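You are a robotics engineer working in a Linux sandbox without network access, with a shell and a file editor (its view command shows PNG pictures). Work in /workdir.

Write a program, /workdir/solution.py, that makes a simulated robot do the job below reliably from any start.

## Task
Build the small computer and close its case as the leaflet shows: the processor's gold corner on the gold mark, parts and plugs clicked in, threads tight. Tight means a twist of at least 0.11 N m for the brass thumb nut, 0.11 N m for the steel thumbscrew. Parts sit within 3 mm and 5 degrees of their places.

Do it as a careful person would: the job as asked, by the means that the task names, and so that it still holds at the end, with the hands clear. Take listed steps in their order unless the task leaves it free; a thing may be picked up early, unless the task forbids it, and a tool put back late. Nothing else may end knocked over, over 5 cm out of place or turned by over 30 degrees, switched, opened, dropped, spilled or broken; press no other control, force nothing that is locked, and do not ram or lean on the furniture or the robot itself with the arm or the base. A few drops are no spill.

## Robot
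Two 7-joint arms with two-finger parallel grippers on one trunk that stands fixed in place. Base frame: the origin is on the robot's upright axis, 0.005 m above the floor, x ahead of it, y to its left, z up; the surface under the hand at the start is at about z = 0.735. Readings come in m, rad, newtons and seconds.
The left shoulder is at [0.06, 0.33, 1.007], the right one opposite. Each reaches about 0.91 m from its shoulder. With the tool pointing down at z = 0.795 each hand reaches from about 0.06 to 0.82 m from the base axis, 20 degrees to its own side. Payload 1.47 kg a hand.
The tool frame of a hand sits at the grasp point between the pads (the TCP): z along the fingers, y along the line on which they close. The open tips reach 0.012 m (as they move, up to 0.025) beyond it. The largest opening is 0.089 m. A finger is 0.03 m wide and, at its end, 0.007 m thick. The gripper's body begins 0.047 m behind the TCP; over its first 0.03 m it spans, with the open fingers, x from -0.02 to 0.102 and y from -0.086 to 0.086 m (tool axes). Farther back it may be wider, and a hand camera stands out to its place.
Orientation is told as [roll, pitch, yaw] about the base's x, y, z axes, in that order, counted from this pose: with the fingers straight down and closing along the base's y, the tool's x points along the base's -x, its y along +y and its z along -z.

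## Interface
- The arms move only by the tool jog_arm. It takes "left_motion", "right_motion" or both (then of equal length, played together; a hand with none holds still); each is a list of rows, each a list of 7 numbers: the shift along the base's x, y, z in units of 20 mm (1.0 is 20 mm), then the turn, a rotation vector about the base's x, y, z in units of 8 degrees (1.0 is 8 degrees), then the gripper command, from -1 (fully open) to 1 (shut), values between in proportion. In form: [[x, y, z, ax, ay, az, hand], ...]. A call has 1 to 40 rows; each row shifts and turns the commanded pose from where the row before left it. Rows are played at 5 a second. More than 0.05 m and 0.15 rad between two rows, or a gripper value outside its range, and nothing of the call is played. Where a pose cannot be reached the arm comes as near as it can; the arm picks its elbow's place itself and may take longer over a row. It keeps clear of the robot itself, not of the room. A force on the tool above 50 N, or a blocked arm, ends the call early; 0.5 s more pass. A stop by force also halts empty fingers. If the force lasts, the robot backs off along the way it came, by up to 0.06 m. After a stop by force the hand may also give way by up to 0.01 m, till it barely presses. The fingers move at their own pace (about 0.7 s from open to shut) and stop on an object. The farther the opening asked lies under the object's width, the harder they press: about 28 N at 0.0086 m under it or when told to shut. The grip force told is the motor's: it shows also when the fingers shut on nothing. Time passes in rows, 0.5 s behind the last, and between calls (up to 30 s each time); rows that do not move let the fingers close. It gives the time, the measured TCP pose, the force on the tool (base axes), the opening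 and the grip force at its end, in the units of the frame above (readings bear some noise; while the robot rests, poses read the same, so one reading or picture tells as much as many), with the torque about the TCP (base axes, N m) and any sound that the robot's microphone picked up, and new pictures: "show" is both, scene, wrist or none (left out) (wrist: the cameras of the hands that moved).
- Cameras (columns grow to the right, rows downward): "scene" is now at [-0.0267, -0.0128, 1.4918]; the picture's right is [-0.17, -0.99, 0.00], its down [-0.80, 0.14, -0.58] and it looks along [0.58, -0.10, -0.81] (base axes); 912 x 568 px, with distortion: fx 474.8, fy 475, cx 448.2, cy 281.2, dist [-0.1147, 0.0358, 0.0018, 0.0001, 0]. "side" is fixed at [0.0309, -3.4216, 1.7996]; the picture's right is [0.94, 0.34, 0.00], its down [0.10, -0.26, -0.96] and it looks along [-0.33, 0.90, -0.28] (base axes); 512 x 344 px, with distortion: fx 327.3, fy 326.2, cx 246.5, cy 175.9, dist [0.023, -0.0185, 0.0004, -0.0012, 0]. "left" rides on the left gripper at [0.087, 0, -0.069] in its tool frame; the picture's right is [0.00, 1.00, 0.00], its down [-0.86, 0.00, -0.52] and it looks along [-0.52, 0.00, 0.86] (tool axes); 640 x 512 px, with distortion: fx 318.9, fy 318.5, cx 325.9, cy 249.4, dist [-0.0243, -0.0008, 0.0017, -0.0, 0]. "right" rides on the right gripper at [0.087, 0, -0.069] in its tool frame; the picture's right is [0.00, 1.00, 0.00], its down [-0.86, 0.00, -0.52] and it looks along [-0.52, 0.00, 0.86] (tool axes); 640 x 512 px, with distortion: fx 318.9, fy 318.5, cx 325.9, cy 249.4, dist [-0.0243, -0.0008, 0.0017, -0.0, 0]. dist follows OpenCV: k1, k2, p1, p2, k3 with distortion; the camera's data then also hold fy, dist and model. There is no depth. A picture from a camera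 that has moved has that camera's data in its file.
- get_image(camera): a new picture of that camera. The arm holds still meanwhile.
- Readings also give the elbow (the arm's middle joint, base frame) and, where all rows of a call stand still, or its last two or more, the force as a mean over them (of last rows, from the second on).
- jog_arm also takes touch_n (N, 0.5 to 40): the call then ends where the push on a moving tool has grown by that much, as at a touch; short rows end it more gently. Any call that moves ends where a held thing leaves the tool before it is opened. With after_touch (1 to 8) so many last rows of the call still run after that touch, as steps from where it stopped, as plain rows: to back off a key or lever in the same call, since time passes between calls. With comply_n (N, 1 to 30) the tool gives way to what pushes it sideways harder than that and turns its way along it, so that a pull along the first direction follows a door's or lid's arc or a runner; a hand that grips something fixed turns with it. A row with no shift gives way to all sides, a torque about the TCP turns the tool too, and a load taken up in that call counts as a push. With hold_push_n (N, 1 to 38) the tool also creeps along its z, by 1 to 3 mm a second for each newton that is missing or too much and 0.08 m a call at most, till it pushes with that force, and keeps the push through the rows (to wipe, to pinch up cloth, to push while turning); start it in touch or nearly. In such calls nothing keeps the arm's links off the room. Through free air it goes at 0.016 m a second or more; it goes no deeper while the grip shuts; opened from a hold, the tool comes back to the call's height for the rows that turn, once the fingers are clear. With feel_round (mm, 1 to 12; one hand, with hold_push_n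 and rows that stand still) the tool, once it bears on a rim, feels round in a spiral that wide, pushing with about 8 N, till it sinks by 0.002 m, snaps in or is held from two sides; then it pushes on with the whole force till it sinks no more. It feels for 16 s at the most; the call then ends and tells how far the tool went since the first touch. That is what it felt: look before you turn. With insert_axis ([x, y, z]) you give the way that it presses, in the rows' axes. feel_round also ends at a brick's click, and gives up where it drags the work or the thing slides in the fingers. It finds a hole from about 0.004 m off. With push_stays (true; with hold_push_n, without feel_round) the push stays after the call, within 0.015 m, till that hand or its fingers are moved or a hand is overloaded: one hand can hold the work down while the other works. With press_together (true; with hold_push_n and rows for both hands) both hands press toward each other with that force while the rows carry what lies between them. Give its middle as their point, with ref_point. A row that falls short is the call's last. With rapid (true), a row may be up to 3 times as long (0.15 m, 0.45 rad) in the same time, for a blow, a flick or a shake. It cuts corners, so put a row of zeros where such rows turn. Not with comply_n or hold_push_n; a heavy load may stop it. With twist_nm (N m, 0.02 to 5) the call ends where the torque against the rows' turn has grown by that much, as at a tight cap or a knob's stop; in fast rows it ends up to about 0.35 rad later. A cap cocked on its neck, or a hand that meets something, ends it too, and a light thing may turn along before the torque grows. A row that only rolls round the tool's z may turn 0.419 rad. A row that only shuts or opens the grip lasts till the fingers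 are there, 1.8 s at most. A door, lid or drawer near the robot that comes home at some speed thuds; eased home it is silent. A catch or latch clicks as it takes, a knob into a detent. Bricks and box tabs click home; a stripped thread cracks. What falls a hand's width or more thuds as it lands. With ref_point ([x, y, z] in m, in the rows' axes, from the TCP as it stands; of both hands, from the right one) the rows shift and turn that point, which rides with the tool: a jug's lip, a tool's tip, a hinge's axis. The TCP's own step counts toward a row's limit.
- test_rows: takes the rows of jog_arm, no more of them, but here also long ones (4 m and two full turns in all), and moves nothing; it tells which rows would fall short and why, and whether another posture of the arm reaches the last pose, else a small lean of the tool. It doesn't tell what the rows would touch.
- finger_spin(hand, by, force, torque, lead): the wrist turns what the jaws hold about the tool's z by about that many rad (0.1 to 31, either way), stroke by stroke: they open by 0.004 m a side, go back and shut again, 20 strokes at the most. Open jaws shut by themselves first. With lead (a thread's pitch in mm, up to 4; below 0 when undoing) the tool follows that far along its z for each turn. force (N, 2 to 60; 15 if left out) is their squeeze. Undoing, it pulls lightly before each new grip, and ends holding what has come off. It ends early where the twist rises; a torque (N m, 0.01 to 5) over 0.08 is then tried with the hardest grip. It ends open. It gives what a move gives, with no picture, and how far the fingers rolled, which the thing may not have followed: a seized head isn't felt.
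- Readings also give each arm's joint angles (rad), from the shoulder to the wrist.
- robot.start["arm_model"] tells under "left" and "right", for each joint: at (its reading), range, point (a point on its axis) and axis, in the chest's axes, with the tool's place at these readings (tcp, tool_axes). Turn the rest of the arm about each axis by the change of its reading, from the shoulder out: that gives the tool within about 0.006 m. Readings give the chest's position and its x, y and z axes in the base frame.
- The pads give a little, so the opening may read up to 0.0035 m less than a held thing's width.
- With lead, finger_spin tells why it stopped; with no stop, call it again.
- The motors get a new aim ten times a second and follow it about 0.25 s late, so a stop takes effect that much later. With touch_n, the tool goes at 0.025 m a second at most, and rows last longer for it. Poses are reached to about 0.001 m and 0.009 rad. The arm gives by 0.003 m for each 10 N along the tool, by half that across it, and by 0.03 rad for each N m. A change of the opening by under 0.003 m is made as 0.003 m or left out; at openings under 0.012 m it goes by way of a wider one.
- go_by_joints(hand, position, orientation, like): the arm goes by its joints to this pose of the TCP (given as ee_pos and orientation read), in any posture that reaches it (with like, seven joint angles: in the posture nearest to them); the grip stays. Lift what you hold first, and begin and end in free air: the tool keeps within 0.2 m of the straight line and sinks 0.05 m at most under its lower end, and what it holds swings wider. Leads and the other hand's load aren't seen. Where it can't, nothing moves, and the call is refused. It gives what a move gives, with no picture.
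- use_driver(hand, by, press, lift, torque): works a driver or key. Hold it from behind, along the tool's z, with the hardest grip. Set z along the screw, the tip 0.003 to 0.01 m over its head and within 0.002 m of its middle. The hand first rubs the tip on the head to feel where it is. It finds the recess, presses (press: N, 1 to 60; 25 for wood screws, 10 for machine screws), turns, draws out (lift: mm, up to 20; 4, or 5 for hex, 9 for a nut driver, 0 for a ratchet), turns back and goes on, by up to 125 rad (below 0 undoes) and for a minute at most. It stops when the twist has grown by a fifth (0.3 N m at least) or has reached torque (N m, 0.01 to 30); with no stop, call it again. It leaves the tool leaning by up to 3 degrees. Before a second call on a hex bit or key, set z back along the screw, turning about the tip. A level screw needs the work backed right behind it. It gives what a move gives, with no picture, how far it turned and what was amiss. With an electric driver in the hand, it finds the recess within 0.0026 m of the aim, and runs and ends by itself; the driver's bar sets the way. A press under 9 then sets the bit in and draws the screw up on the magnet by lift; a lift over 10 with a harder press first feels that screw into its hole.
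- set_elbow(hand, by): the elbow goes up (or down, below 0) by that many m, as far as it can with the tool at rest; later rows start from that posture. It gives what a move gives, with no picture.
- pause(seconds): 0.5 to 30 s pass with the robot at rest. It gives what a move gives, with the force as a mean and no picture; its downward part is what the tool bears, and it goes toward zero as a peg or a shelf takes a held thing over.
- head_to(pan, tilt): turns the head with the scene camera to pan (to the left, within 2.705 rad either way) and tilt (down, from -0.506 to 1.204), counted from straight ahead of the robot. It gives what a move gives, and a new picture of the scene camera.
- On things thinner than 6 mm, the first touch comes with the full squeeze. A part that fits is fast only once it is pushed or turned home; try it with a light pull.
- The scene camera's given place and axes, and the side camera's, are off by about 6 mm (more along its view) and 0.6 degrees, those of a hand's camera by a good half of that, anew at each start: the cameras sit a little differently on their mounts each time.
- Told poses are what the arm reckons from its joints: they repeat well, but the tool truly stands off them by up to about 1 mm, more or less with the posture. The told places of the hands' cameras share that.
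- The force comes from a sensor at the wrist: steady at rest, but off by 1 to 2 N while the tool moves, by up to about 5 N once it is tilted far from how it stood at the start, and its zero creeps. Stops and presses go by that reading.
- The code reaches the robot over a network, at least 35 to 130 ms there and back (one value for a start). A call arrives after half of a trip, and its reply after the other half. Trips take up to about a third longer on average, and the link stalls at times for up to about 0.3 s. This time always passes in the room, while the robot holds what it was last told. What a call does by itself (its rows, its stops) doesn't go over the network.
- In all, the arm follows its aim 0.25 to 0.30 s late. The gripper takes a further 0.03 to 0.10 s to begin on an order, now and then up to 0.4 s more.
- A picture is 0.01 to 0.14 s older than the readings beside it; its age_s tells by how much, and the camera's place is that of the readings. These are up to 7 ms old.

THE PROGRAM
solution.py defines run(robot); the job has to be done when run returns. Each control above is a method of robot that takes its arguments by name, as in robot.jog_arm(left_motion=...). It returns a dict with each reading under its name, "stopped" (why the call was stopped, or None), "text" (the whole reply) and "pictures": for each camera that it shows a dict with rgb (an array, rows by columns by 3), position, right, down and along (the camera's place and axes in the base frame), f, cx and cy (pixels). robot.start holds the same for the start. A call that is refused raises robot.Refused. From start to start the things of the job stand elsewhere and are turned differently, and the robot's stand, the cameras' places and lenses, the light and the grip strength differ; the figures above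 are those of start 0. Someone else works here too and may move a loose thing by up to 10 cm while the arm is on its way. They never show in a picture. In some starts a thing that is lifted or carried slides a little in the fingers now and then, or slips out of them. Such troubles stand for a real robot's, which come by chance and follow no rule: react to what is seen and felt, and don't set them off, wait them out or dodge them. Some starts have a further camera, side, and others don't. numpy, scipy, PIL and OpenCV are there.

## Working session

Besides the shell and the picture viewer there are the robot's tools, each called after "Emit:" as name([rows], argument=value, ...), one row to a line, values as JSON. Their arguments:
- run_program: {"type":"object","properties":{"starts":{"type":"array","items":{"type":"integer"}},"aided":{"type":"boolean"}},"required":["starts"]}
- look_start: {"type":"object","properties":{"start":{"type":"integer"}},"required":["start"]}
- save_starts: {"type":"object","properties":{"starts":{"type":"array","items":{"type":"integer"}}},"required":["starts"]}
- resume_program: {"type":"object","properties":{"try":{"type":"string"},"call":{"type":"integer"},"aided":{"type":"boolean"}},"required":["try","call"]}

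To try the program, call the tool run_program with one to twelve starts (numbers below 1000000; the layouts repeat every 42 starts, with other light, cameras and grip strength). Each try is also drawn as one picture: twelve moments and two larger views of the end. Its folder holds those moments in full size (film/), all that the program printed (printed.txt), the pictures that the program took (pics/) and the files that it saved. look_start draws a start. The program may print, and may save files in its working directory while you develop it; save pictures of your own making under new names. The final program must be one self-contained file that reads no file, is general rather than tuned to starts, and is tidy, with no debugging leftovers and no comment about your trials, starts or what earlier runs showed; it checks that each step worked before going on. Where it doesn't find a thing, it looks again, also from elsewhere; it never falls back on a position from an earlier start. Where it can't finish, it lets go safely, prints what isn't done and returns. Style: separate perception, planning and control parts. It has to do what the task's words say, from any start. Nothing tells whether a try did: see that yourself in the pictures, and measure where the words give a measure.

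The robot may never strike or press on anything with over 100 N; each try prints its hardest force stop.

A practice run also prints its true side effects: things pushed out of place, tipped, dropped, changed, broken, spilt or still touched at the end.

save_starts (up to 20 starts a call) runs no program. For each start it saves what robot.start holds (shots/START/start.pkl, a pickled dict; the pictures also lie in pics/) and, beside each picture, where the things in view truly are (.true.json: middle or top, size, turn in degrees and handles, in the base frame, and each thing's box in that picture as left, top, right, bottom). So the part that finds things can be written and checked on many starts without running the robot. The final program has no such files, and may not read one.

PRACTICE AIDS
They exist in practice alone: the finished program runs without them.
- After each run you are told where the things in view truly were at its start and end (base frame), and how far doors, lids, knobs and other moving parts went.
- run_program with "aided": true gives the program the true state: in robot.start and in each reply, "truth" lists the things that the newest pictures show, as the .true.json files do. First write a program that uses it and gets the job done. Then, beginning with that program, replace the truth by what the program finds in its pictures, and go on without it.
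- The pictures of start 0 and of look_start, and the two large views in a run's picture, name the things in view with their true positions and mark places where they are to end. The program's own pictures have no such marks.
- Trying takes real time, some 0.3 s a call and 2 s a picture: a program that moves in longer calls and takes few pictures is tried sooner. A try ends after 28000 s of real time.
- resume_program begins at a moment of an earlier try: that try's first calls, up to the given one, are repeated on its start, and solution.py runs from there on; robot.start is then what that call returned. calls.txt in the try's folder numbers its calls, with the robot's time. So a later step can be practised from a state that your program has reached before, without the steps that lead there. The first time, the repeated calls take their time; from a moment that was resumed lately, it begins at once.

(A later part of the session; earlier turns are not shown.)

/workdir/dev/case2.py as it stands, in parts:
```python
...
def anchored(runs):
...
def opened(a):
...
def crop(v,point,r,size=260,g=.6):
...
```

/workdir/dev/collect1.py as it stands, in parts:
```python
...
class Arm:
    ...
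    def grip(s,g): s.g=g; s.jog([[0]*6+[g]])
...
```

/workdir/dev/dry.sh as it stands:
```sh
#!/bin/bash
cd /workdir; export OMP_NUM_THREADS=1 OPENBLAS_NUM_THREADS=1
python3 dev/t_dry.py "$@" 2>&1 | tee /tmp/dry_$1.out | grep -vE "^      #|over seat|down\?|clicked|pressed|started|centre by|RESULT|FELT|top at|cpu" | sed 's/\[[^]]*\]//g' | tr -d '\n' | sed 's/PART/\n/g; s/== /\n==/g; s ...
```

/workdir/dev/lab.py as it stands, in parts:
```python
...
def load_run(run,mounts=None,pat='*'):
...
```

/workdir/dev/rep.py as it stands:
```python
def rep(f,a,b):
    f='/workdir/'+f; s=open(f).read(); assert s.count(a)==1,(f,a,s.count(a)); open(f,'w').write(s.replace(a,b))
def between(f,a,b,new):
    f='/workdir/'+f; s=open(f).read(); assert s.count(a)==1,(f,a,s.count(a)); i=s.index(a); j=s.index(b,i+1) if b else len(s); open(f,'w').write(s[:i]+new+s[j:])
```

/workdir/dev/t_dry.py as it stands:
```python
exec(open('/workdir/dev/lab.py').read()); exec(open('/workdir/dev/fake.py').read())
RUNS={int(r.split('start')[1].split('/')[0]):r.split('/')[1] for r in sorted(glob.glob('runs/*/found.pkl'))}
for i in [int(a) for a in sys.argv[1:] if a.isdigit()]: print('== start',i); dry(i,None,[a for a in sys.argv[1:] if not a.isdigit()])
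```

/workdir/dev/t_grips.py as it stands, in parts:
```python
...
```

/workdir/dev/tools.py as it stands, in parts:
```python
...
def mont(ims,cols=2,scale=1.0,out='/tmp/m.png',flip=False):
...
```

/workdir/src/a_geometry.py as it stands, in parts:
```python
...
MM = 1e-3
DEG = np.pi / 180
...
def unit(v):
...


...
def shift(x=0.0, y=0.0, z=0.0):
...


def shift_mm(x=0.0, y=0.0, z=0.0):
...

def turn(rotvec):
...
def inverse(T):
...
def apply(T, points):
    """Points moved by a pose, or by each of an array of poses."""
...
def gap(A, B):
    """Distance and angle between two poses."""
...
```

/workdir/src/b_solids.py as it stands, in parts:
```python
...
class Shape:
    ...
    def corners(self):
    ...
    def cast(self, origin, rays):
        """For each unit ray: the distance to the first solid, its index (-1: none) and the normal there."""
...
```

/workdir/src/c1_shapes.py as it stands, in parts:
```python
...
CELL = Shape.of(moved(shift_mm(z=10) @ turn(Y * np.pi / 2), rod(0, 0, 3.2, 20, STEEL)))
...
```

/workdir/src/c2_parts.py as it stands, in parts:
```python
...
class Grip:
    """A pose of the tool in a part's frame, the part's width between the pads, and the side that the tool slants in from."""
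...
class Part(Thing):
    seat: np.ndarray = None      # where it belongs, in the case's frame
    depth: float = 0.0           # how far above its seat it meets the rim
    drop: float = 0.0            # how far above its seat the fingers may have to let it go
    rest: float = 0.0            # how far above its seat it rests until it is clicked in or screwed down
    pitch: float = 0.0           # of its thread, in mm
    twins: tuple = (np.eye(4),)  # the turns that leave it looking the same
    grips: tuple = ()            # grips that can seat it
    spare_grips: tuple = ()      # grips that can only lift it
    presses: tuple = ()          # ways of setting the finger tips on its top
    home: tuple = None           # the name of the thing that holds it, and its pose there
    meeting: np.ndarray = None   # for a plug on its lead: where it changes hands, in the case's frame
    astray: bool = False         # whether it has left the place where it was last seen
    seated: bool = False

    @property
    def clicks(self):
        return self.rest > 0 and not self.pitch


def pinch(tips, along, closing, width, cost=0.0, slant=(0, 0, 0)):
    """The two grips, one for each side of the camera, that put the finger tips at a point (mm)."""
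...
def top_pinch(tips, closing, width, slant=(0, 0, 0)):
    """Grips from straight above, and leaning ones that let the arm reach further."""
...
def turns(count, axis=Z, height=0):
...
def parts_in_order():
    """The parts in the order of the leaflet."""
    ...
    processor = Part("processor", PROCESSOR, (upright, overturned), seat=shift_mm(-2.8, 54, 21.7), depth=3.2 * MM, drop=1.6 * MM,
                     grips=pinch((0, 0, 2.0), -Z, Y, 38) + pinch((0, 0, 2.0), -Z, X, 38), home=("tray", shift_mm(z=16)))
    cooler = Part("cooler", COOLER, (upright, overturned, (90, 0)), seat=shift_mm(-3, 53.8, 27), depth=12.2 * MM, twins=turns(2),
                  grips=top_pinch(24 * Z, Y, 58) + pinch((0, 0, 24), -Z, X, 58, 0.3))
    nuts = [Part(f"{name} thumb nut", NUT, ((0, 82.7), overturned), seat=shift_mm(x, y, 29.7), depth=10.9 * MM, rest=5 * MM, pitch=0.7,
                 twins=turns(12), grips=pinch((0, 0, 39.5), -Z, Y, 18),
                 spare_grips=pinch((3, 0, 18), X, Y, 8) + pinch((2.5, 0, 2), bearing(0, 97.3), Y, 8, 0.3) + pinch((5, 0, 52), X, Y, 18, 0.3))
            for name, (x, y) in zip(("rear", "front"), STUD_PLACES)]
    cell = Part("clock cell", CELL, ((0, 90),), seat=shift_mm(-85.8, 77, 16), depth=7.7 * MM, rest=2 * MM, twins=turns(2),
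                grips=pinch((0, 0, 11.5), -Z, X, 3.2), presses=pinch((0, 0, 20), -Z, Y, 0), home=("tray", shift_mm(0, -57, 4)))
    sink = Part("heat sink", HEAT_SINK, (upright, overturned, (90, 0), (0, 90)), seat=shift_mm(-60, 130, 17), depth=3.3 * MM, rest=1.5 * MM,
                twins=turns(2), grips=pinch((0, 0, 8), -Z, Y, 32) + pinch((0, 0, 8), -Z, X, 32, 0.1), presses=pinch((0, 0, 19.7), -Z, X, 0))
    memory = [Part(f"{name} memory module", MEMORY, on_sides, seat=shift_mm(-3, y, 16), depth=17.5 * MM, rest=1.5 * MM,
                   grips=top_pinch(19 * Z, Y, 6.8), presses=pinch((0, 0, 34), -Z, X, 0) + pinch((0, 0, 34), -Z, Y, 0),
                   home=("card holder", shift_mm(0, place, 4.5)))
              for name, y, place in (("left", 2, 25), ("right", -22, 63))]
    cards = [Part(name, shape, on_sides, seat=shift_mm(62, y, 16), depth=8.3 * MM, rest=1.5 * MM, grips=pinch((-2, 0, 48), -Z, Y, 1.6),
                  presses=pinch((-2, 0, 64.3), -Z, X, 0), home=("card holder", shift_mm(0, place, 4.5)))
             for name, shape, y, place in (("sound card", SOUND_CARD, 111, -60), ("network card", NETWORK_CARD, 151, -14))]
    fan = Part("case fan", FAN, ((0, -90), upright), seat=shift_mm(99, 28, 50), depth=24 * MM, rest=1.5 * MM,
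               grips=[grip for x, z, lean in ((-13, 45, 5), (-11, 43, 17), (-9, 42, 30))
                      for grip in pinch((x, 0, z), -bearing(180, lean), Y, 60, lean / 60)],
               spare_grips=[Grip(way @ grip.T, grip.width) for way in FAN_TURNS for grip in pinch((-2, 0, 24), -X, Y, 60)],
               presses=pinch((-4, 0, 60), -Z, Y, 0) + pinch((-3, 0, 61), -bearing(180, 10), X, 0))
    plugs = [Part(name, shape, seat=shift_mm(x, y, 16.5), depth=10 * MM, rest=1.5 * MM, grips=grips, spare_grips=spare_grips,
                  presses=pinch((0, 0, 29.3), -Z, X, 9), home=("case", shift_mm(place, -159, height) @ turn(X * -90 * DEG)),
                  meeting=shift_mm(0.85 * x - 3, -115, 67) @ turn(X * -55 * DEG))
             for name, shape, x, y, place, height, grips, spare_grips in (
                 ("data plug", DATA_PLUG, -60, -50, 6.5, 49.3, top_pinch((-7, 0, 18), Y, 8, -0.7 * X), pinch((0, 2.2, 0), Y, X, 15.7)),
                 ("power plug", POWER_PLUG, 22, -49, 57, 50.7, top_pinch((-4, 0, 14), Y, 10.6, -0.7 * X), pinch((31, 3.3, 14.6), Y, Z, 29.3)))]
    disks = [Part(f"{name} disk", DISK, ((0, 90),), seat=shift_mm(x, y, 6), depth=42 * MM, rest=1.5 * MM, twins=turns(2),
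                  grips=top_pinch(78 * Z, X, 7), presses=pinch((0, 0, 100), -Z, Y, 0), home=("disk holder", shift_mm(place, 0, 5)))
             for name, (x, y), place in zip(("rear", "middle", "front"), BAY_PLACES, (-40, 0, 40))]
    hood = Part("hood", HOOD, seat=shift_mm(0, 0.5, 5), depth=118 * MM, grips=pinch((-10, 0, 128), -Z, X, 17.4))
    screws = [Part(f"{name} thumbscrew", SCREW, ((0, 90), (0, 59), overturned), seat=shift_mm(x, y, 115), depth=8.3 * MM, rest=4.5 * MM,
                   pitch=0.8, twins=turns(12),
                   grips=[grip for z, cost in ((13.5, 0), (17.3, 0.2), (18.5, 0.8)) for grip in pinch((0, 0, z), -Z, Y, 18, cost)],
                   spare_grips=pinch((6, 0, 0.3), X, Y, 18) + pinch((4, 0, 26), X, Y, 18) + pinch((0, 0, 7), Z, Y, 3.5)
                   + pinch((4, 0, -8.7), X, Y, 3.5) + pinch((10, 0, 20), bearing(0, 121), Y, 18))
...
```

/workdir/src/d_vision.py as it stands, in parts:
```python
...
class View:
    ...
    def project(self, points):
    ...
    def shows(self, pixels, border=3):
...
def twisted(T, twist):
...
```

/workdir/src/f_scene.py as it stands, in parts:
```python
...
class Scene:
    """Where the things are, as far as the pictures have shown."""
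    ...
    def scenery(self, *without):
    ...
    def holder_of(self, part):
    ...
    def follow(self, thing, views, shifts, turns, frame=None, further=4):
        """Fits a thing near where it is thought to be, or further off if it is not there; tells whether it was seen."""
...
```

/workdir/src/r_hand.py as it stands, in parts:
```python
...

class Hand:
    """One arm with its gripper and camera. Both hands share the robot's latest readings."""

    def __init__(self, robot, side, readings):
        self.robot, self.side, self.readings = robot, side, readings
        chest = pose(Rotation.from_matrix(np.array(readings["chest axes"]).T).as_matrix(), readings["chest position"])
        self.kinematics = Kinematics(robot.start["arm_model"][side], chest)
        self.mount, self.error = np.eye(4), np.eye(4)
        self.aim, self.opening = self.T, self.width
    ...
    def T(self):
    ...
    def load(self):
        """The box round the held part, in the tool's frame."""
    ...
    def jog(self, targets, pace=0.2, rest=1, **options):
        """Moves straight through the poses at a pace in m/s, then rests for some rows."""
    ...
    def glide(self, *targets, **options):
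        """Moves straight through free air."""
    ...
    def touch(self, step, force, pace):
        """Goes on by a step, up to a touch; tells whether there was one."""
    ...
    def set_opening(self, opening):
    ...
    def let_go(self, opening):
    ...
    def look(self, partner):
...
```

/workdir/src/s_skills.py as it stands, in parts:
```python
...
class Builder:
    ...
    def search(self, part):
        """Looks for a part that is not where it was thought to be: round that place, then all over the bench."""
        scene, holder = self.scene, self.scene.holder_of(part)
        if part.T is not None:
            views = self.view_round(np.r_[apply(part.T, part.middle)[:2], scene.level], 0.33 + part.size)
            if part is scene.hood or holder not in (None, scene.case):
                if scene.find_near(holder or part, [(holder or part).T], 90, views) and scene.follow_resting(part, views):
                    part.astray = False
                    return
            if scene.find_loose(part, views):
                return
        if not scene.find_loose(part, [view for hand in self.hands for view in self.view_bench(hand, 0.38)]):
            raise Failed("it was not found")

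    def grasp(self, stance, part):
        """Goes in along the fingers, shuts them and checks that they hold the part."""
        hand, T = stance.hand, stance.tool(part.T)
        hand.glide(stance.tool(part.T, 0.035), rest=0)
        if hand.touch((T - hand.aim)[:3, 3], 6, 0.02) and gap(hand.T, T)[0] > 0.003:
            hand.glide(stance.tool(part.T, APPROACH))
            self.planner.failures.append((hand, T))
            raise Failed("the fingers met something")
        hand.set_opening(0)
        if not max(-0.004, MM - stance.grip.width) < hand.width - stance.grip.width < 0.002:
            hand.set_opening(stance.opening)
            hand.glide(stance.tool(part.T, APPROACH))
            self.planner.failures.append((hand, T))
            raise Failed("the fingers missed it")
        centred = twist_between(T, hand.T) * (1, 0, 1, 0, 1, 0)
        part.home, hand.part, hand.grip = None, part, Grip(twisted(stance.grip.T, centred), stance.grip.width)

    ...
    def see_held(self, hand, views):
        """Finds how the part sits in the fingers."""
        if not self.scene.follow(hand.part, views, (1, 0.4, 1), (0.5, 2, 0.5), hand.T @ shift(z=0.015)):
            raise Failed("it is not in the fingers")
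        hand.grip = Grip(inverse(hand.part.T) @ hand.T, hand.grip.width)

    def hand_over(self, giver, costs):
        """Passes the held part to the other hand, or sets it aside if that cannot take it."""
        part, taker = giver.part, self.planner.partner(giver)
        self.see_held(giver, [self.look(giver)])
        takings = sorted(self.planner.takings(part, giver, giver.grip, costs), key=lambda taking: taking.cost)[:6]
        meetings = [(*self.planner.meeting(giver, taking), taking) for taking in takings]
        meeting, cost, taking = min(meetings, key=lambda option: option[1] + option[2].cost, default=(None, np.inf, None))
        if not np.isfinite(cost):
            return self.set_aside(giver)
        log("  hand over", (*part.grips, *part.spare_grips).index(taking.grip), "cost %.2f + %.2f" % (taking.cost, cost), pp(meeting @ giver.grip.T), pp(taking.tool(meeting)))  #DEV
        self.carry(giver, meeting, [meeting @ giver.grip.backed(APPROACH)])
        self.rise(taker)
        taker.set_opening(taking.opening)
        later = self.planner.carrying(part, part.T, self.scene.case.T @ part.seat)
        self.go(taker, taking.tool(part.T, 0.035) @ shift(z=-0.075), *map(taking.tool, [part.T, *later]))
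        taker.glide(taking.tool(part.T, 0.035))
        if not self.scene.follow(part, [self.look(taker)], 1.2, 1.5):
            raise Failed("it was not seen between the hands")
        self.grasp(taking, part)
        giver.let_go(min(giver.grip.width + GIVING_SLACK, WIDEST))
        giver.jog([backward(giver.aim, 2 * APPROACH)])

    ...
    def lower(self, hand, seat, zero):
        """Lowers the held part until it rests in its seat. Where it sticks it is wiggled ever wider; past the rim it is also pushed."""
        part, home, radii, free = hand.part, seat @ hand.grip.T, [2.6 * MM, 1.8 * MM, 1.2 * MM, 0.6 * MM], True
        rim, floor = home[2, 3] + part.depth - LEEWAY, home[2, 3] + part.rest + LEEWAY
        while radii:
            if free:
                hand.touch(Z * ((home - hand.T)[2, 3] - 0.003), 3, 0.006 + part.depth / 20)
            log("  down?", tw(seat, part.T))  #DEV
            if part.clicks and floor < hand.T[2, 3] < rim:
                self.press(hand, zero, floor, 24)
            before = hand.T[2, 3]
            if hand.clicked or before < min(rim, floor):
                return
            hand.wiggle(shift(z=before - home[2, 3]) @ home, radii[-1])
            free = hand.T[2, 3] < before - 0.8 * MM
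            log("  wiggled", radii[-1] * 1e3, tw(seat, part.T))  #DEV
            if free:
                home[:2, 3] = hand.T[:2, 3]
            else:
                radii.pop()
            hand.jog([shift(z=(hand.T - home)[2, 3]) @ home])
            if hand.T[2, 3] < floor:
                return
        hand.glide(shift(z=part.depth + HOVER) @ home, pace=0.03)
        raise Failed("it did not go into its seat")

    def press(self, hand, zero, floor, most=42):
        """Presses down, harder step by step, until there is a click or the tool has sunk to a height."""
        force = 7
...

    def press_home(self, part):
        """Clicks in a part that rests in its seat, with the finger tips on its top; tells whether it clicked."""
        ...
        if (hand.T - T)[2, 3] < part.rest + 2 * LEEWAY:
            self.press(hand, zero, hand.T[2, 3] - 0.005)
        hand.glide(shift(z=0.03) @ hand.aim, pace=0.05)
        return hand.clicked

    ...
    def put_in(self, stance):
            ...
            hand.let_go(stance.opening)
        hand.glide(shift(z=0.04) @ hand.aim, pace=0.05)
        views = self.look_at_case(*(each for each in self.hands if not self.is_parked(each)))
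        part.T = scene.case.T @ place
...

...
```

View /tmp/m.png

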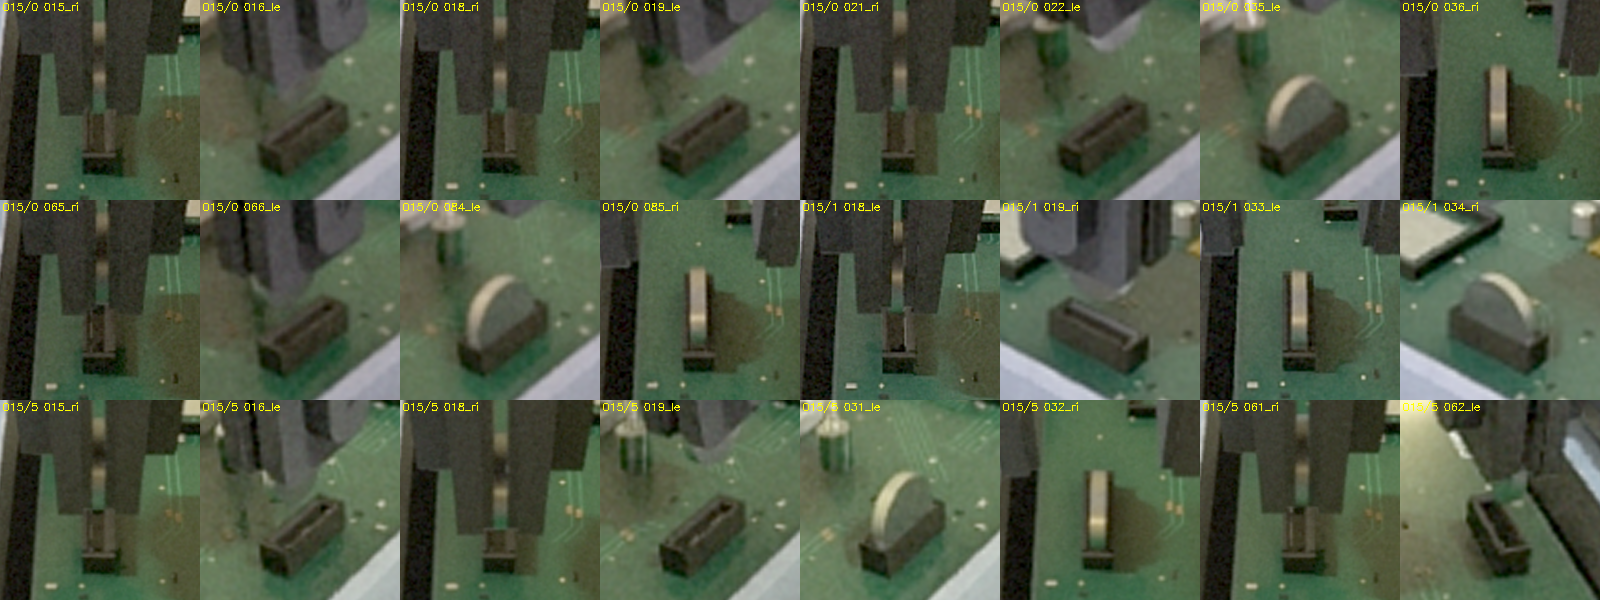

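```bash
cd /workdir && sed -n '1,14p' runs/015_start8/log.txt | cut -c1-200 | tail -8; grep -h "left the tool\|slipped" runs/01*/log.txt | cut -c1-220; for r in runs/01[0-5]*; do grep -H "^PART\|slipped" $r/log.txt | grep -B1 slipped | grep PART; done; python3 - <<'EOF'
exec(open('/workdir/dev/case2.py').read())
exec(open('/workdir/dev/fits.py').read().split("if __name__")[0])
ims=[]
for run in ('014_start0','014_start1','014_start6','014_start7','012_start2','012_start3'):
    i=run.split('start')[1]; M,F=pickle.load(open(f'known/{i}.pkl','rb')); T=F[6+4]; c=apply(T,(0,0,.01))
    V=[v for v in load_run(run,M) if v.n<280 and v.shows(v.project(c),20) and apply(inverse(v.T),c)[2]>0 and v.blinds.cast(v.eye,unit(c-v.eye)[None])[1][0]<0]
    for s in (1,-1):
        V.sort(key=lambda v:-s*(unit(v.eye-c)@T[:3,0])/np.sum((v.eye-c)**2)); v=V[0]; v.run=run; ims.append(crop(v,c/MM,16,200))
mont(ims,6,1)
EOF
```

```text
    follow clock cell near 0.93 far 0.91 c 0.79 n 25 moved [ 0.12 -0.04  0.    0.    0.   -0.05]
      #4 t=6.0 R jog  p [476.   80.7 813.7] err [ 0.1 -0.2  0.2] F [-0.2  0.1 -0.2] w 20.8  
      #5 t=8.6 R jog {'touch_n': 6} p [475.5  80.5 778.4] err [-0.4 -0.4 -0.1] F [-0.1 -0.1 -0.1] w 20.8  
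      #6 t=9.8 R jog  p [475.6  80.5 778.5] err [-0.3 -0.4  0. ] F [ 0.1 -0.1  0.1] w 3.2  
      #7 t=11.4 R jog  p [476.1  81.1 808.1] err [ 0.2  0.2 -0.4] F [-0.1  0.1 -0.2] w 1.9  
  seat cost 0.02 open 21.1 [ 574.3   85.2  790.6 -180.    -0.1   76. ]
      #8 t=12.2 R jog  p [475.8  80.6 821.4] err [-0.1 -0.3 -7.1] F [-0.1 -0.4 -0.3] w 0.0 stopped in row 1 (right hand): the held thing left the tool 
FAILED it slipped out of the fingers
      #164 t=443.5 R go_  p [551.8  50.  919.6] err [0.  0.6 0.4] F [-0.3  1.1  1.5] w 0.0 stopped (right hand): the held thing left the tool {'heard': 'thud'}
      #703 t=1605.6 L jog  p [601.6 -28.8 884.9] err [ 0.6 -0.1  0.2] F [0.1 0.7 1. ] w 20.7 stopped in row 5 (left hand): the held thing left the tool 
FAILED it slipped out of the fingers
      #8 t=12.2 R jog  p [475.8  80.6 821.4] err [-0.1 -0.3 -7.1] F [-0.1 -0.4 -0.3] w 0.0 stopped in row 1 (right hand): the held thing left the tool 
FAILED it slipped out of the fingers
      #338 t=515.9 R jog  p [ 576.8 -125.9  953.2] err [0.5 0.3 0.2] F [0.3 0.  0. ] w 0.0 stopped in row 2 (right hand): the held thing left the tool 
FAILED it slipped out of the fingers
runs/014_start6/log.txt:PART case fan cpu 135
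runs/015_start8/log.txt:PART clock cell cpu 0
runs/015_start8/log.txt:PART rear disk cpu 23
```

View /tmp/m.png

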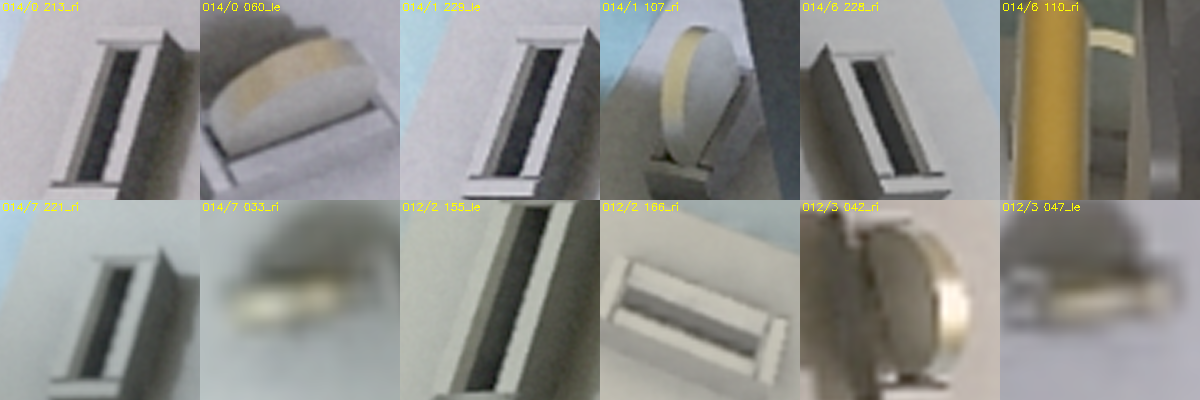

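```bash
cd /workdir && for f in $(grep -l "thud\|left the tool" runs/01[0-4]*/log.txt); do n=$(grep -n "thud\|left the tool" $f | head -1 | cut -d: -f1); echo "== $f $(head -$n $f | grep ^PART | tail -1) ($(grep -c 'thud' $f))"; head -$n $f | grep "^      #\|pick\|hand over" | tail -5 | sed 's/  */ /g; s/err \[[^]]*\]//' | cut -c1-150; done; grep -c "^  pick" runs/01*/log.txt | awk -F: '{s+=$2} END{print s}'
```

```text
== runs/011_start1/log.txt PART data plug cpu 110 (1)
 #344 t=606.9 R go_ p [ 517. -454.8 1300.7]  F [4.5 1.4 3.4] w 0.0 
 #345 t=609.4 R go_ p [ 276. -261. 1024.9]  F [1.5 0.5 2.1] w 0.0 
 #346 t=610.6 R go_ p [ 325.9 -232. 942.9]  F [1.4 0.4 2.2] w 0.0 
 #350 t=612.4 L jog p [ 449.6 -148. 819.7]  F [ 1.3 -4.7 0.3] w 19.2 
 #351 t=613.7 L jog p [ 448.9 -145.6 866.7]  F [-0.1 -0.9 -1.5] w 19.2 {'heard': 'thud'}
== runs/012_start0/log.txt PART front thumb nut cpu 50 (1)
 #160 t=437.7 R jog p [547.2 124.3 857.9]  F [-1.2 -0.5 3.1] w 6.8 
 #161 t=438.7 L jog p [553.7 168.2 873.8]  F [0.3 0.1 0.3] w 30.4 
 #162 t=440.3 L jog p [472.7 206.5 938.4]  F [ 0.2 -0.2 0.2] w 30.4 
 hand over 0 cost 3.48 + 0.56 [548.7 125.5 856.8 179.6 45.9 -90.5] [549.2 174.6 872.2 134.1 -0. -0. ]
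 #164 t=443.5 R go_ p [551.8 50. 919.6]  F [-0.3 1.1 1.5] w 0.0 stopped (right hand): the held thing left the tool {'heard': 'thud'}
== runs/014_start6/log.txt PART case fan cpu 135 (0)
 #698 t=1598.9 L jog p [595.1 -27.6 908.9]  F [0. 0.8 1.1] w 68.8 
 #700 t=1600.1 L jog p [597.2 -28.2 889.2]  F [0.1 0.9 1.1] w 68.8 
 #701 t=1602.7 L jog {'touch_n': 6} p [600.9 -29.1 854.5]  F [-1.3 1.3 1.5] w 69.2 
 #702 t=1604.3 L jog p [601.4 -28.8 855.7]  F [-0.5 0.6 3.3] w 60.0 
 #703 t=1605.6 L jog p [601.6 -28.8 884.9]  F [0.1 0.7 1. ] w 20.7 stopped in row 5 (left hand): the held thing left the tool 
== runs/014_start7/log.txt PART right thumbscrew cpu 148 (1)
 #1230 t=2753.3 L jog {'touch_n': 6} p [455.3 198.2 925.4]  F [-0.7 -0.5 1.8] w 22.1 
 #1231 t=2754.3 L jog p [455.4 198.3 925.3]  F [-0.4 -0.2 1.7] w 3.6 
 #1232 t=2755.5 R jog p [459.4 151. 945. ]  F [ 0. 0.1 -0.8] w 29.7 
 #1233 t=2756.9 R jog p [380. 90.7 989.8]  F [ 0.1 0.1 -0.8] w 29.7 
 #1238 t=2769.4 L jog p [455.3 198.3 925.4]  F [-0.9 -0.2 1.8] w 14.0 {'heard': 'thud'}
220
```

```bash
cd /workdir && python3 - <<'EOF'
exec(open('/workdir/dev/case2.py').read())
A=anchored(['015_start[0158]'])
ims=[]; L={}
for a in A:
    if 'data' in a['part']: L.setdefault(a['run'],[]).append(a)
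for r,As in L.items():
    for a in sorted(As,key=lambda a:a['file'])[-4:]:
        v=opened(a); ims.append(crop(v,(-50,-55,65),52,330))
mont(ims,4,1)
EOF
```

```text
(no output)
```

View /tmp/m.png

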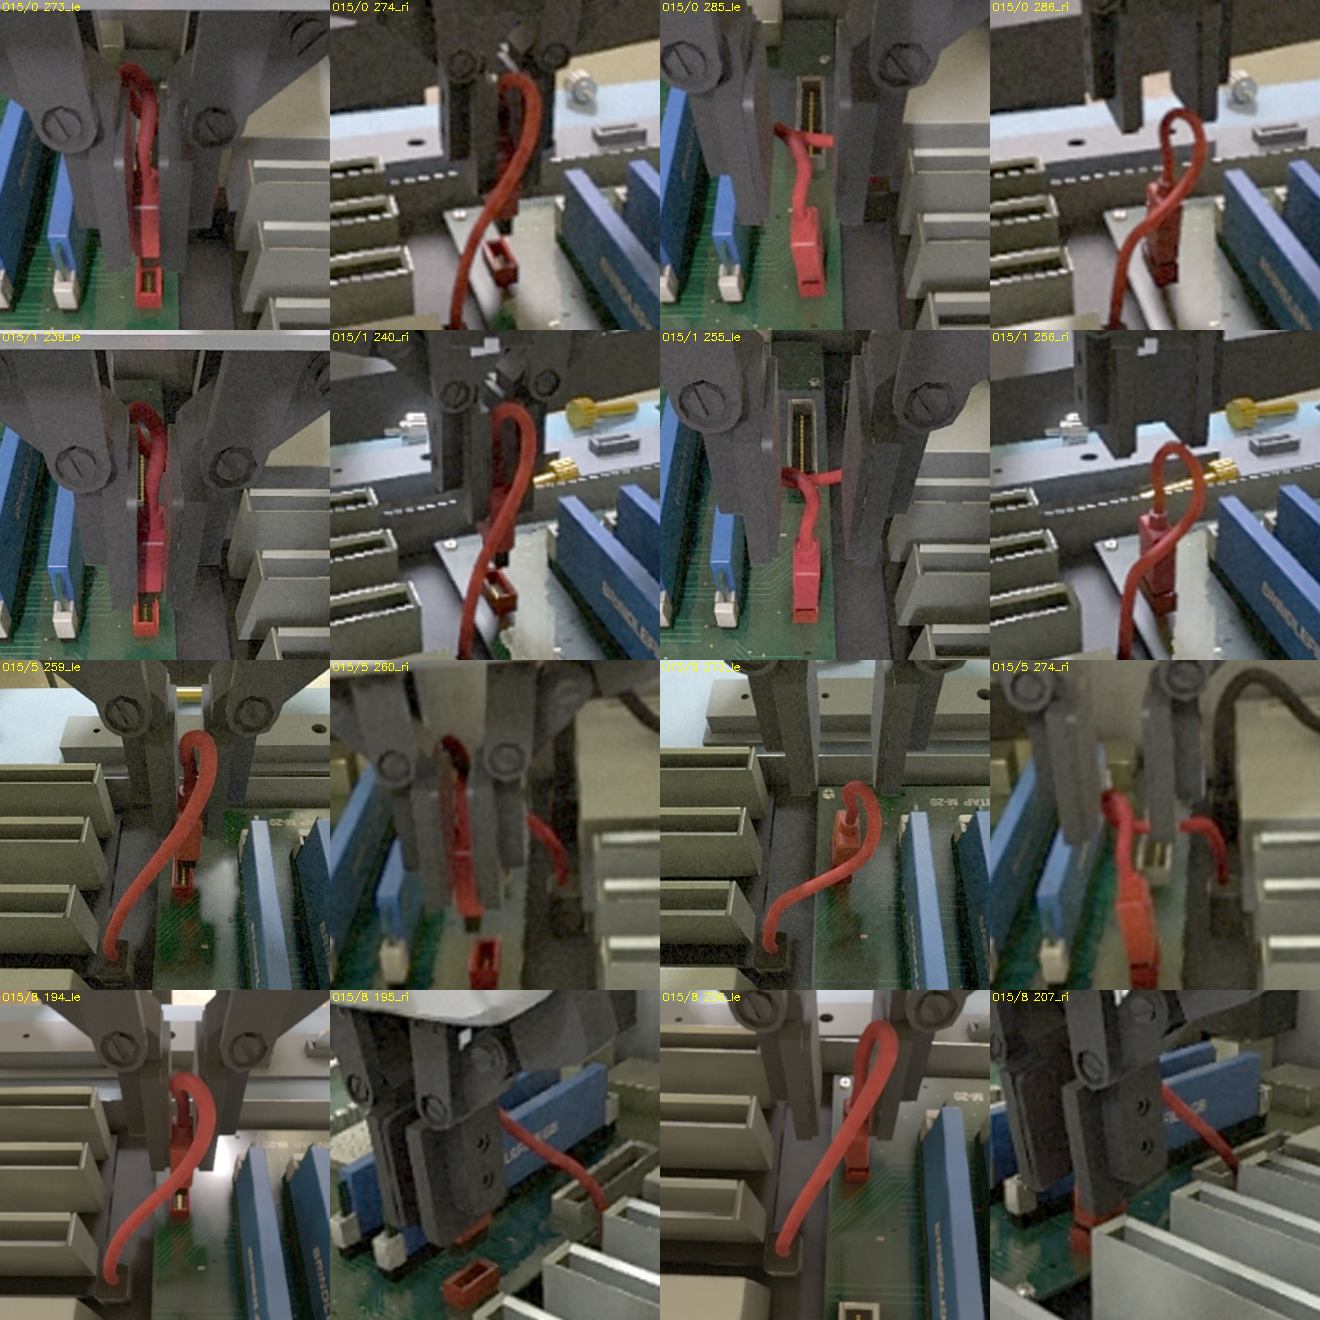

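```bash
cd /workdir && cat > /tmp/e.py <<'EOF'
exec(open('dev/rep.py').read())
f='src/c2_parts.py'
between(f,'    cell = Part(','    sink = ','''    cell = Part("clock cell", CELL, ((0, 90),), seat=shift_mm(-86, 77, 15.5), depth=8.2 * MM, rest=3.5 * MM, most=18, twins=turns(2),
                grips=pinch((0, 0, 11.5), -Z, X, 3.2) + pinch((0, 0, 15), -Z, X, 3.2, 1), home=("tray", shift_mm(0, -57, 4)))
''')
rep(f,"seat=shift_mm(-3, y, 16), depth=17.5 * MM, rest=1.5 * MM","seat=shift_mm(-2.7, y + 0.5, 15.3), depth=18.2 * MM, rest=3.7 * MM")
rep(f,"seat=shift_mm(x, y, 16.5), depth=10 * MM, rest=1.5 * MM","seat=shift_mm(x, y, 17.3), depth=9.4 * MM, rest=3.7 * MM")
rep(f,"POWER_PLUG, 22, -49, 57","POWER_PLUG, 22.2, -48.6, 57")
rep(f,"presses=pinch((0, 0, 29.3), -Z, X, 9)","presses=pinch((-20.5, 0, 29.3), -Z, Y, 0)")
rep(f,"top_pinch((-7, 0, 18), Y, 8, -0.7 * X)","top_pinch((-10, 0, 19), Y, 8.3, -0.7 * X)")
rep(f,"seat=shift_mm(x, y, 6), depth=42 * MM, rest=1.5 * MM","seat=shift_mm(x, y, 11.8), depth=36.2 * MM, rest=1.5 * MM")
rep(f,'''    pitch: float = 0.0 ''','''    most: float = 42             # the hardest push that is tried for its click, in newtons
    pitch: float = 0.0 ''')
rep(f,'''    meeting: np.ndarray''','''    origin: tuple = None         # the home that it was taken from, and may have slipped back into
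    meeting: np.ndarray''')
f='src/s_skills.py'
rep(f,"self.press(hand, zero, floor, 24)","self.press(hand, zero, floor, min(part.most, 22))")
rep(f,"floor, most=42):","floor, most):")
rep(f,'''            self.press(hand, zero, hand.T[2, 3] - 0.005)
        hand.glide(shift(z=0.03)''','''            self.press(hand, zero, hand.T[2, 3] - 0.007, part.most)
        hand.glide(shift(z=0.03)''')
rep(f,'''                self.press(hand, zero, hand.T[2, 3] - 0.005)
''','''                self.press(hand, zero, hand.T[2, 3] - 0.006, part.most)
            if part.shape is CELL:
                self.roll_in(hand, seat, zero)
''')
rep(f,'''        hand.glide(shift(z=0.04) @ hand.aim, pace=0.05)
        views =''','''        self.withdraw(hand, part)
        views =''')
rep(f,'''    def press_home(''','''    def roll_in(self, hand, seat, zero, stroke=20 * DEG):
        """The round cell clicks in only one way up: until it does, it is turned on in its holder, stroke by stroke."""
        middle = seat @ shift(*hand.part.middle)
        upright = min((seat @ grip.T for grip in hand.part.grips[2:]), key=lambda T: gap(T, hand.T)[1])
        back, forth = (middle @ turn(X * side * stroke / 2) @ inverse(middle) @ upright for side in (-1, 1))
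        for _ in itertools.takewhile(lambda _: not hand.clicked, np.arange(0, 8, stroke)):
            hand.let_go(0.012)
            hand.glide(back, rest=0)
            hand.set_opening(0)
            hand.glide(shift(z=0.005) @ back, shift(z=0.005) @ forth)
            self.press(hand, zero, forth[2, 3] + MM, 18)

    def withdraw(self, hand, part):
        """Lifts the opened fingers off a part. A plug's lead may hang on them, so they first slide out from under it."""
        if part.meeting is None:
            return hand.glide(shift(z=0.04) @ hand.aim, pace=0.05)
        low = hand.aim
        for x, y in ((-20, 0), (-35, 0), (-35, -6), (10, 0), (-45, 0)):
            hand.jog([shift(*self.scene.case.T[:3, :3] @ (x, y, 3) * MM) @ low], touch_n=7)
            if not hand.touch(Z * 0.06, 4, 0.025):
                return
            hand.jog([shift(z=low[2, 3] - hand.aim[2, 3]) @ hand.aim], touch_n=7)
        raise Stuck("the lead is caught on the fingers")

    def press_home(''')
rep(f,'''        """Finds how the part sits in the fingers."""
        if not self.scene.follow(''','''        """Finds how the part sits in the fingers; the cell mirrors its surroundings and cannot be told there."""
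        if hand.part.shape is not CELL and not self.scene.follow(''')
rep(f,'''        if not self.scene.follow(part, [self.look(taker)], 1.2, 1.5):''','''        if part.shape is not CELL and not self.scene.follow(part, [self.look(taker)], 1.2, 1.5):''')
rep(f,'''        part.home, hand.part, hand.grip = None, part, Grip(twisted(stance.grip.T, centred), stance.grip.width)''','''        hand.part, hand.grip = part, Grip(twisted(stance.grip.T, centred), stance.grip.width)
        part.origin, part.home = part.home, None''')
rep(f,'''        scene, holder = self.scene, self.scene.holder_of(part)
''','''        part.home, part.origin = part.home or part.origin, None
        scene, holder = self.scene, self.scene.holder_of(part)
''')
rep('src/r_hand.py','''class Hand:''','''class Stuck(Exception):
    """A hand cannot get free, so the arms must not move any more."""


class Hand:''')
EOF
python3 /tmp/e.py; (dev/dry.sh 2 3 4 > /tmp/d1 & dev/dry.sh 8 9 10 11 > /tmp/d2; wait); cat /tmp/d1 /tmp/d2 | grep -E "==|FAILED|aside|cost ([89]|1[0-9])\."
```

```text
==start 2views 18
 front thumb nut pick right 8 cost 9.36 width 18.0 open 35.9 hand over 2 cost 6.22 + 0.65 hand over 0 cost 3.47 + 0.51 seat cost 0.72 open 35.9 
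 clock cell pick left 0 cost 0.05 width 3.2 open 21.1 seat cost 0.03 open 21.1 FAILED clock cell it is not fast in its seat
 power plug pick right 8 cost 12.52 width 37.0 open 45.8 set aside FAILED power plug the fingers have no room to take it
 left thumbscrew pick right 16 cost 11.39 width 22.0 open 39.9 set aside pick right 16 cost 13.14 width 13.7 open 31.6 set aside pick right 16 cost 13.14 width 13.7 open 31.6 set aside pick 
 right thumbscrewFAILED right thumbscrew it was not foundcalls 774 time 1272.0000000000532
==start 3views 18
 clock cell pick right 1 cost 0.06 width 3.2 open 21.1 seat cost 0.04 open 21.1 FAILED clock cell it is not fast in its seat
 data plug pick left 7 cost 7.14 width 15.7 open 19.9 hand over 0 cost 4.40 + 0.00 FAILED data plug the right arm has no free way
 power plug pick right 8 cost 12.00 width 37.0 open 54.9 set aside FAILED power plug the fingers have no room to take it
==start 4views 18
 front thumb nut pick right 8 cost 9.52 width 10.2 open 28.1 hand over 5 cost 6.52 + 1.10 hand over 0 cost 3.47 + 0.51 seat cost 0.72 open 35.9 
 clock cell pick right 0 cost 0.06 width 3.2 open 21.1 seat cost 0.03 open 21.1 FAILED clock cell it is not fast in its seat
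 case fanFAILED case fan the fingers have no room to take it
 power plug pick right 6 cost 8.21 width 29.3 open 42.0 hand over 0 cost 5.49 + 0.00 seat cost 1.40 open 16.8 
 right thumbscrew pick right 16 cost 11.58 width 18.0 open 35.9 set aside FAILED right thumbscrew the fingers have no room to take itcalls 2269 time 1175.4000000000476
==start 8views 18
 front thumb nut pick right 8 cost 9.77 width 48.8 open 66.7 hand over 2 cost 6.38 + 0.64 hand over 1 cost 3.51 + 0.47 seat cost 0.76 open 35.9 
 clock cell pick right 1 cost 0.04 width 3.2 open 21.1 seat cost 0.03 open 21.1 FAILED clock cell it is not fast in its seat
 sound card pick left 2 cost 2.14 width 1.6 open 19.5 seat cost 0.08 open 19.5 FAILED sound card it is not fast in its seat
 case fan pick left 13 cost 3.71 width 60.0 open 77.9 FAILED case fan Traceback (most recent call last): File "<string>", line 36, in dry File "/workdir/src/s_skills.py", line 365, in instal
 data plug pick right 6 cost 6.77 width 15.7 open 19.9 hand over 1 cost 4.07 + 0.00 FAILED data plug Traceback (most recent call last): File "<string>", line 36, in dry File "/workdir/src/s_
 power plug pick right 6 cost 7.73 width 29.3 open 42.0 hand over 0 cost 5.28 + 0.00 FAILED power plug Traceback (most recent call last): File "<string>", line 36, in dry File "/workdir/src/
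 rear disk pick left 1 cost 0.26 width 7.0 open 24.9 FAILED rear disk Traceback (most recent call last): File "<string>", line 36, in dry File "/workdir/src/s_skills.py", line 365, in instal
 middle disk pick left 0 cost 0.25 width 7.0 open 24.9 FAILED middle disk Traceback (most recent call last): File "<string>", line 36, in dry File "/workdir/src/s_skills.py", line 365, in in
 front disk pick left 0 cost 0.24 width 7.0 open 24.9 FAILED front disk Traceback (most recent call last): File "<string>", line 36, in dry File "/workdir/src/s_skills.py", line 365, in inst
 hoodFAILED hood the fingers have no room to take it
 left thumbscrew pick right 16 cost 11.80 width 18.0 open 30.7 FAILED left thumbscrew Traceback (most recent call last): File "<string>", line 36, in dry File "/workdir/src/s_skills.py", lin
 right thumbscrew pick left 16 cost 12.09 width 22.0 open 39.9 FAILED right thumbscrew Traceback (most recent call last): File "<string>", line 36, in dry File "/workdir/src/s_skills.py", li
==start 9views 18
 clock cell pick left 1 cost 0.07 width 3.2 open 21.1 seat cost 0.04 open 21.1 FAILED clock cell it is not fast in its seat
 power plug pick right 8 cost 11.95 width 37.0 open 54.9 set aside FAILED power plug the fingers have no room to take it
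 right thumbscrewFAILED right thumbscrew the fingers have no room to take itcalls 1240 time 1220.0000000000482
==start 10views 18
 clock cell pick right 1 cost 0.06 width 3.2 open 21.1 seat cost 0.04 open 21.1 FAILED clock cell it is not fast in its seat
 power plug pick right 6 cost 8.15 width 29.3 open 42.0 hand over 0 cost 5.60 + 0.00 FAILED power plug the left arm has no free way
 right thumbscrew pick right 9 cost 8.74 width 18.0 open 35.9 hand over 12 cost 6.41 + 0.90 hand over 0 cost 3.60 + 0.90 seat cost 0.85 open 35.9 calls 2010 time 1220.4000000000506
==start 11views 18
 clock cell pick right 0 cost 0.05 width 3.2 open 21.1 seat cost 0.03 open 21.1 FAILED clock cell it is not fast in its seat
 left thumbscrew pick left 16 cost 9.37 width 18.0 open 30.7 hand over 10 cost 6.35 + 0.90 hand over 1 cost 3.60 + 1.71 seat cost 0.85 open 35.9 
```

```bash
cd /workdir && grep -A22 "FAILED case fan" /tmp/dry_8.out | grep -v "^ *\^\|~~" | tail -14 | cut -c1-150; cat dev/t_room.py; cat > dev/map.py <<'EOF'
# map.py starts... : top-down maps of known layouts (x up, y left)
exec(open('/workdir/dev/lab.py').read())
ims=[]
for i in sys.argv[1:]:
    S=Scene(parts_in_order())
    for t,T in zip(S.things,pickle.load(open(f'known/{i}.pkl','rb'))[1]): t.T=T
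    W=S.scenery()[1:]; im=np.full((360,660,3),255,np.uint8); C=W.corners().reshape(-1,8,3)
    for k in np.argsort(C[...,2].max(1)):
        h=cv2.convexHull((np.c_[.64-C[k,:,1],.92-C[k,:,0]]*500*8).astype(np.int32)); cv2.fillConvexPoly(im,h,W.colour[k][::-1].tolist(),cv2.LINE_AA,3)
    for p in S.parts[-2:]:
        if p.T is not None: cv2.circle(im,(int((.64-p.T[1,3])*500),int((.92-p.T[0,3])*500)),10,(255,0,255))
    cv2.putText(im,i,(3,15),0,.6,(0,0,255)); ims.append(im)
mont(ims,2,1)
EOF
python3 dev/map.py 2 3 4 8 9 10
```

```text
    self.rise(hand)
  File "/workdir/src/s_skills.py", line 29, in rise
    hand.glide(clear, rest=0)
  File "/workdir/src/r_hand.py", line 100, in glide
    if self.jog(targets, **options)["short"]:
  File "/workdir/src/r_hand.py", line 93, in jog
    reply = self._call("jog_arm", before, **{f"{self.side}_motion": rows[first:first + 40]}, **options)
  File "/workdir/src/r_hand.py", line 66, in _call
    reply = getattr(self.robot, control)(**arguments)
  File "<string>", line 13, in jog_arm
ValueError: attempt to get argmin of an empty sequence

  cpu 0.6
PART data plug
# t_room.py run name : why a part has no stance
exec(open('/workdir/dev/t_grips.py').read()); exec(open('/workdir/dev/fake.py').read())
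run=sys.argv[1]; R=Fake(int(run.split('start')[1])); B=Builder(R); S=B.scene; F=pickle.load(open(f'/workdir/runs/{run}/found.pkl','rb'))
for t,T in zip(S.things,F): t.T=T
for p in S.parts:
    if any(a in p.name for a in sys.argv[2:]):
        names=['floor']+[t.name for t in S.things if t is not p and t.T is not None for _ in range(len(t.shape))]; sc=S.scenery(p)
        print(p.name,pp(inverse(S.case.T)@p.T),'tilt',np.degrees(np.arccos(p.T[2,2])).round(1),'low',((p.placed.corners()[:,2].min()-S.level)*1e3).round(1))
        costs=B.planner.costs_to_seat(p); G=(*p.grips,*p.spare_grips); print([round(c,1) for c in costs.values()])
        for gi,g in list(enumerate(G))[::2]:
          for tw_ in p.twins:
            T=p.T@tw_@g.T
            if T[2,2]<-.3:
                w=worst(gripper_shape(g.width+.005).at(T),sc)
                print(' ',gi,'z',T[2,2].round(2),[(c,i,names[j]) for c,i,j in w[:2]])
    p.T=S.case.T@p.seat
```

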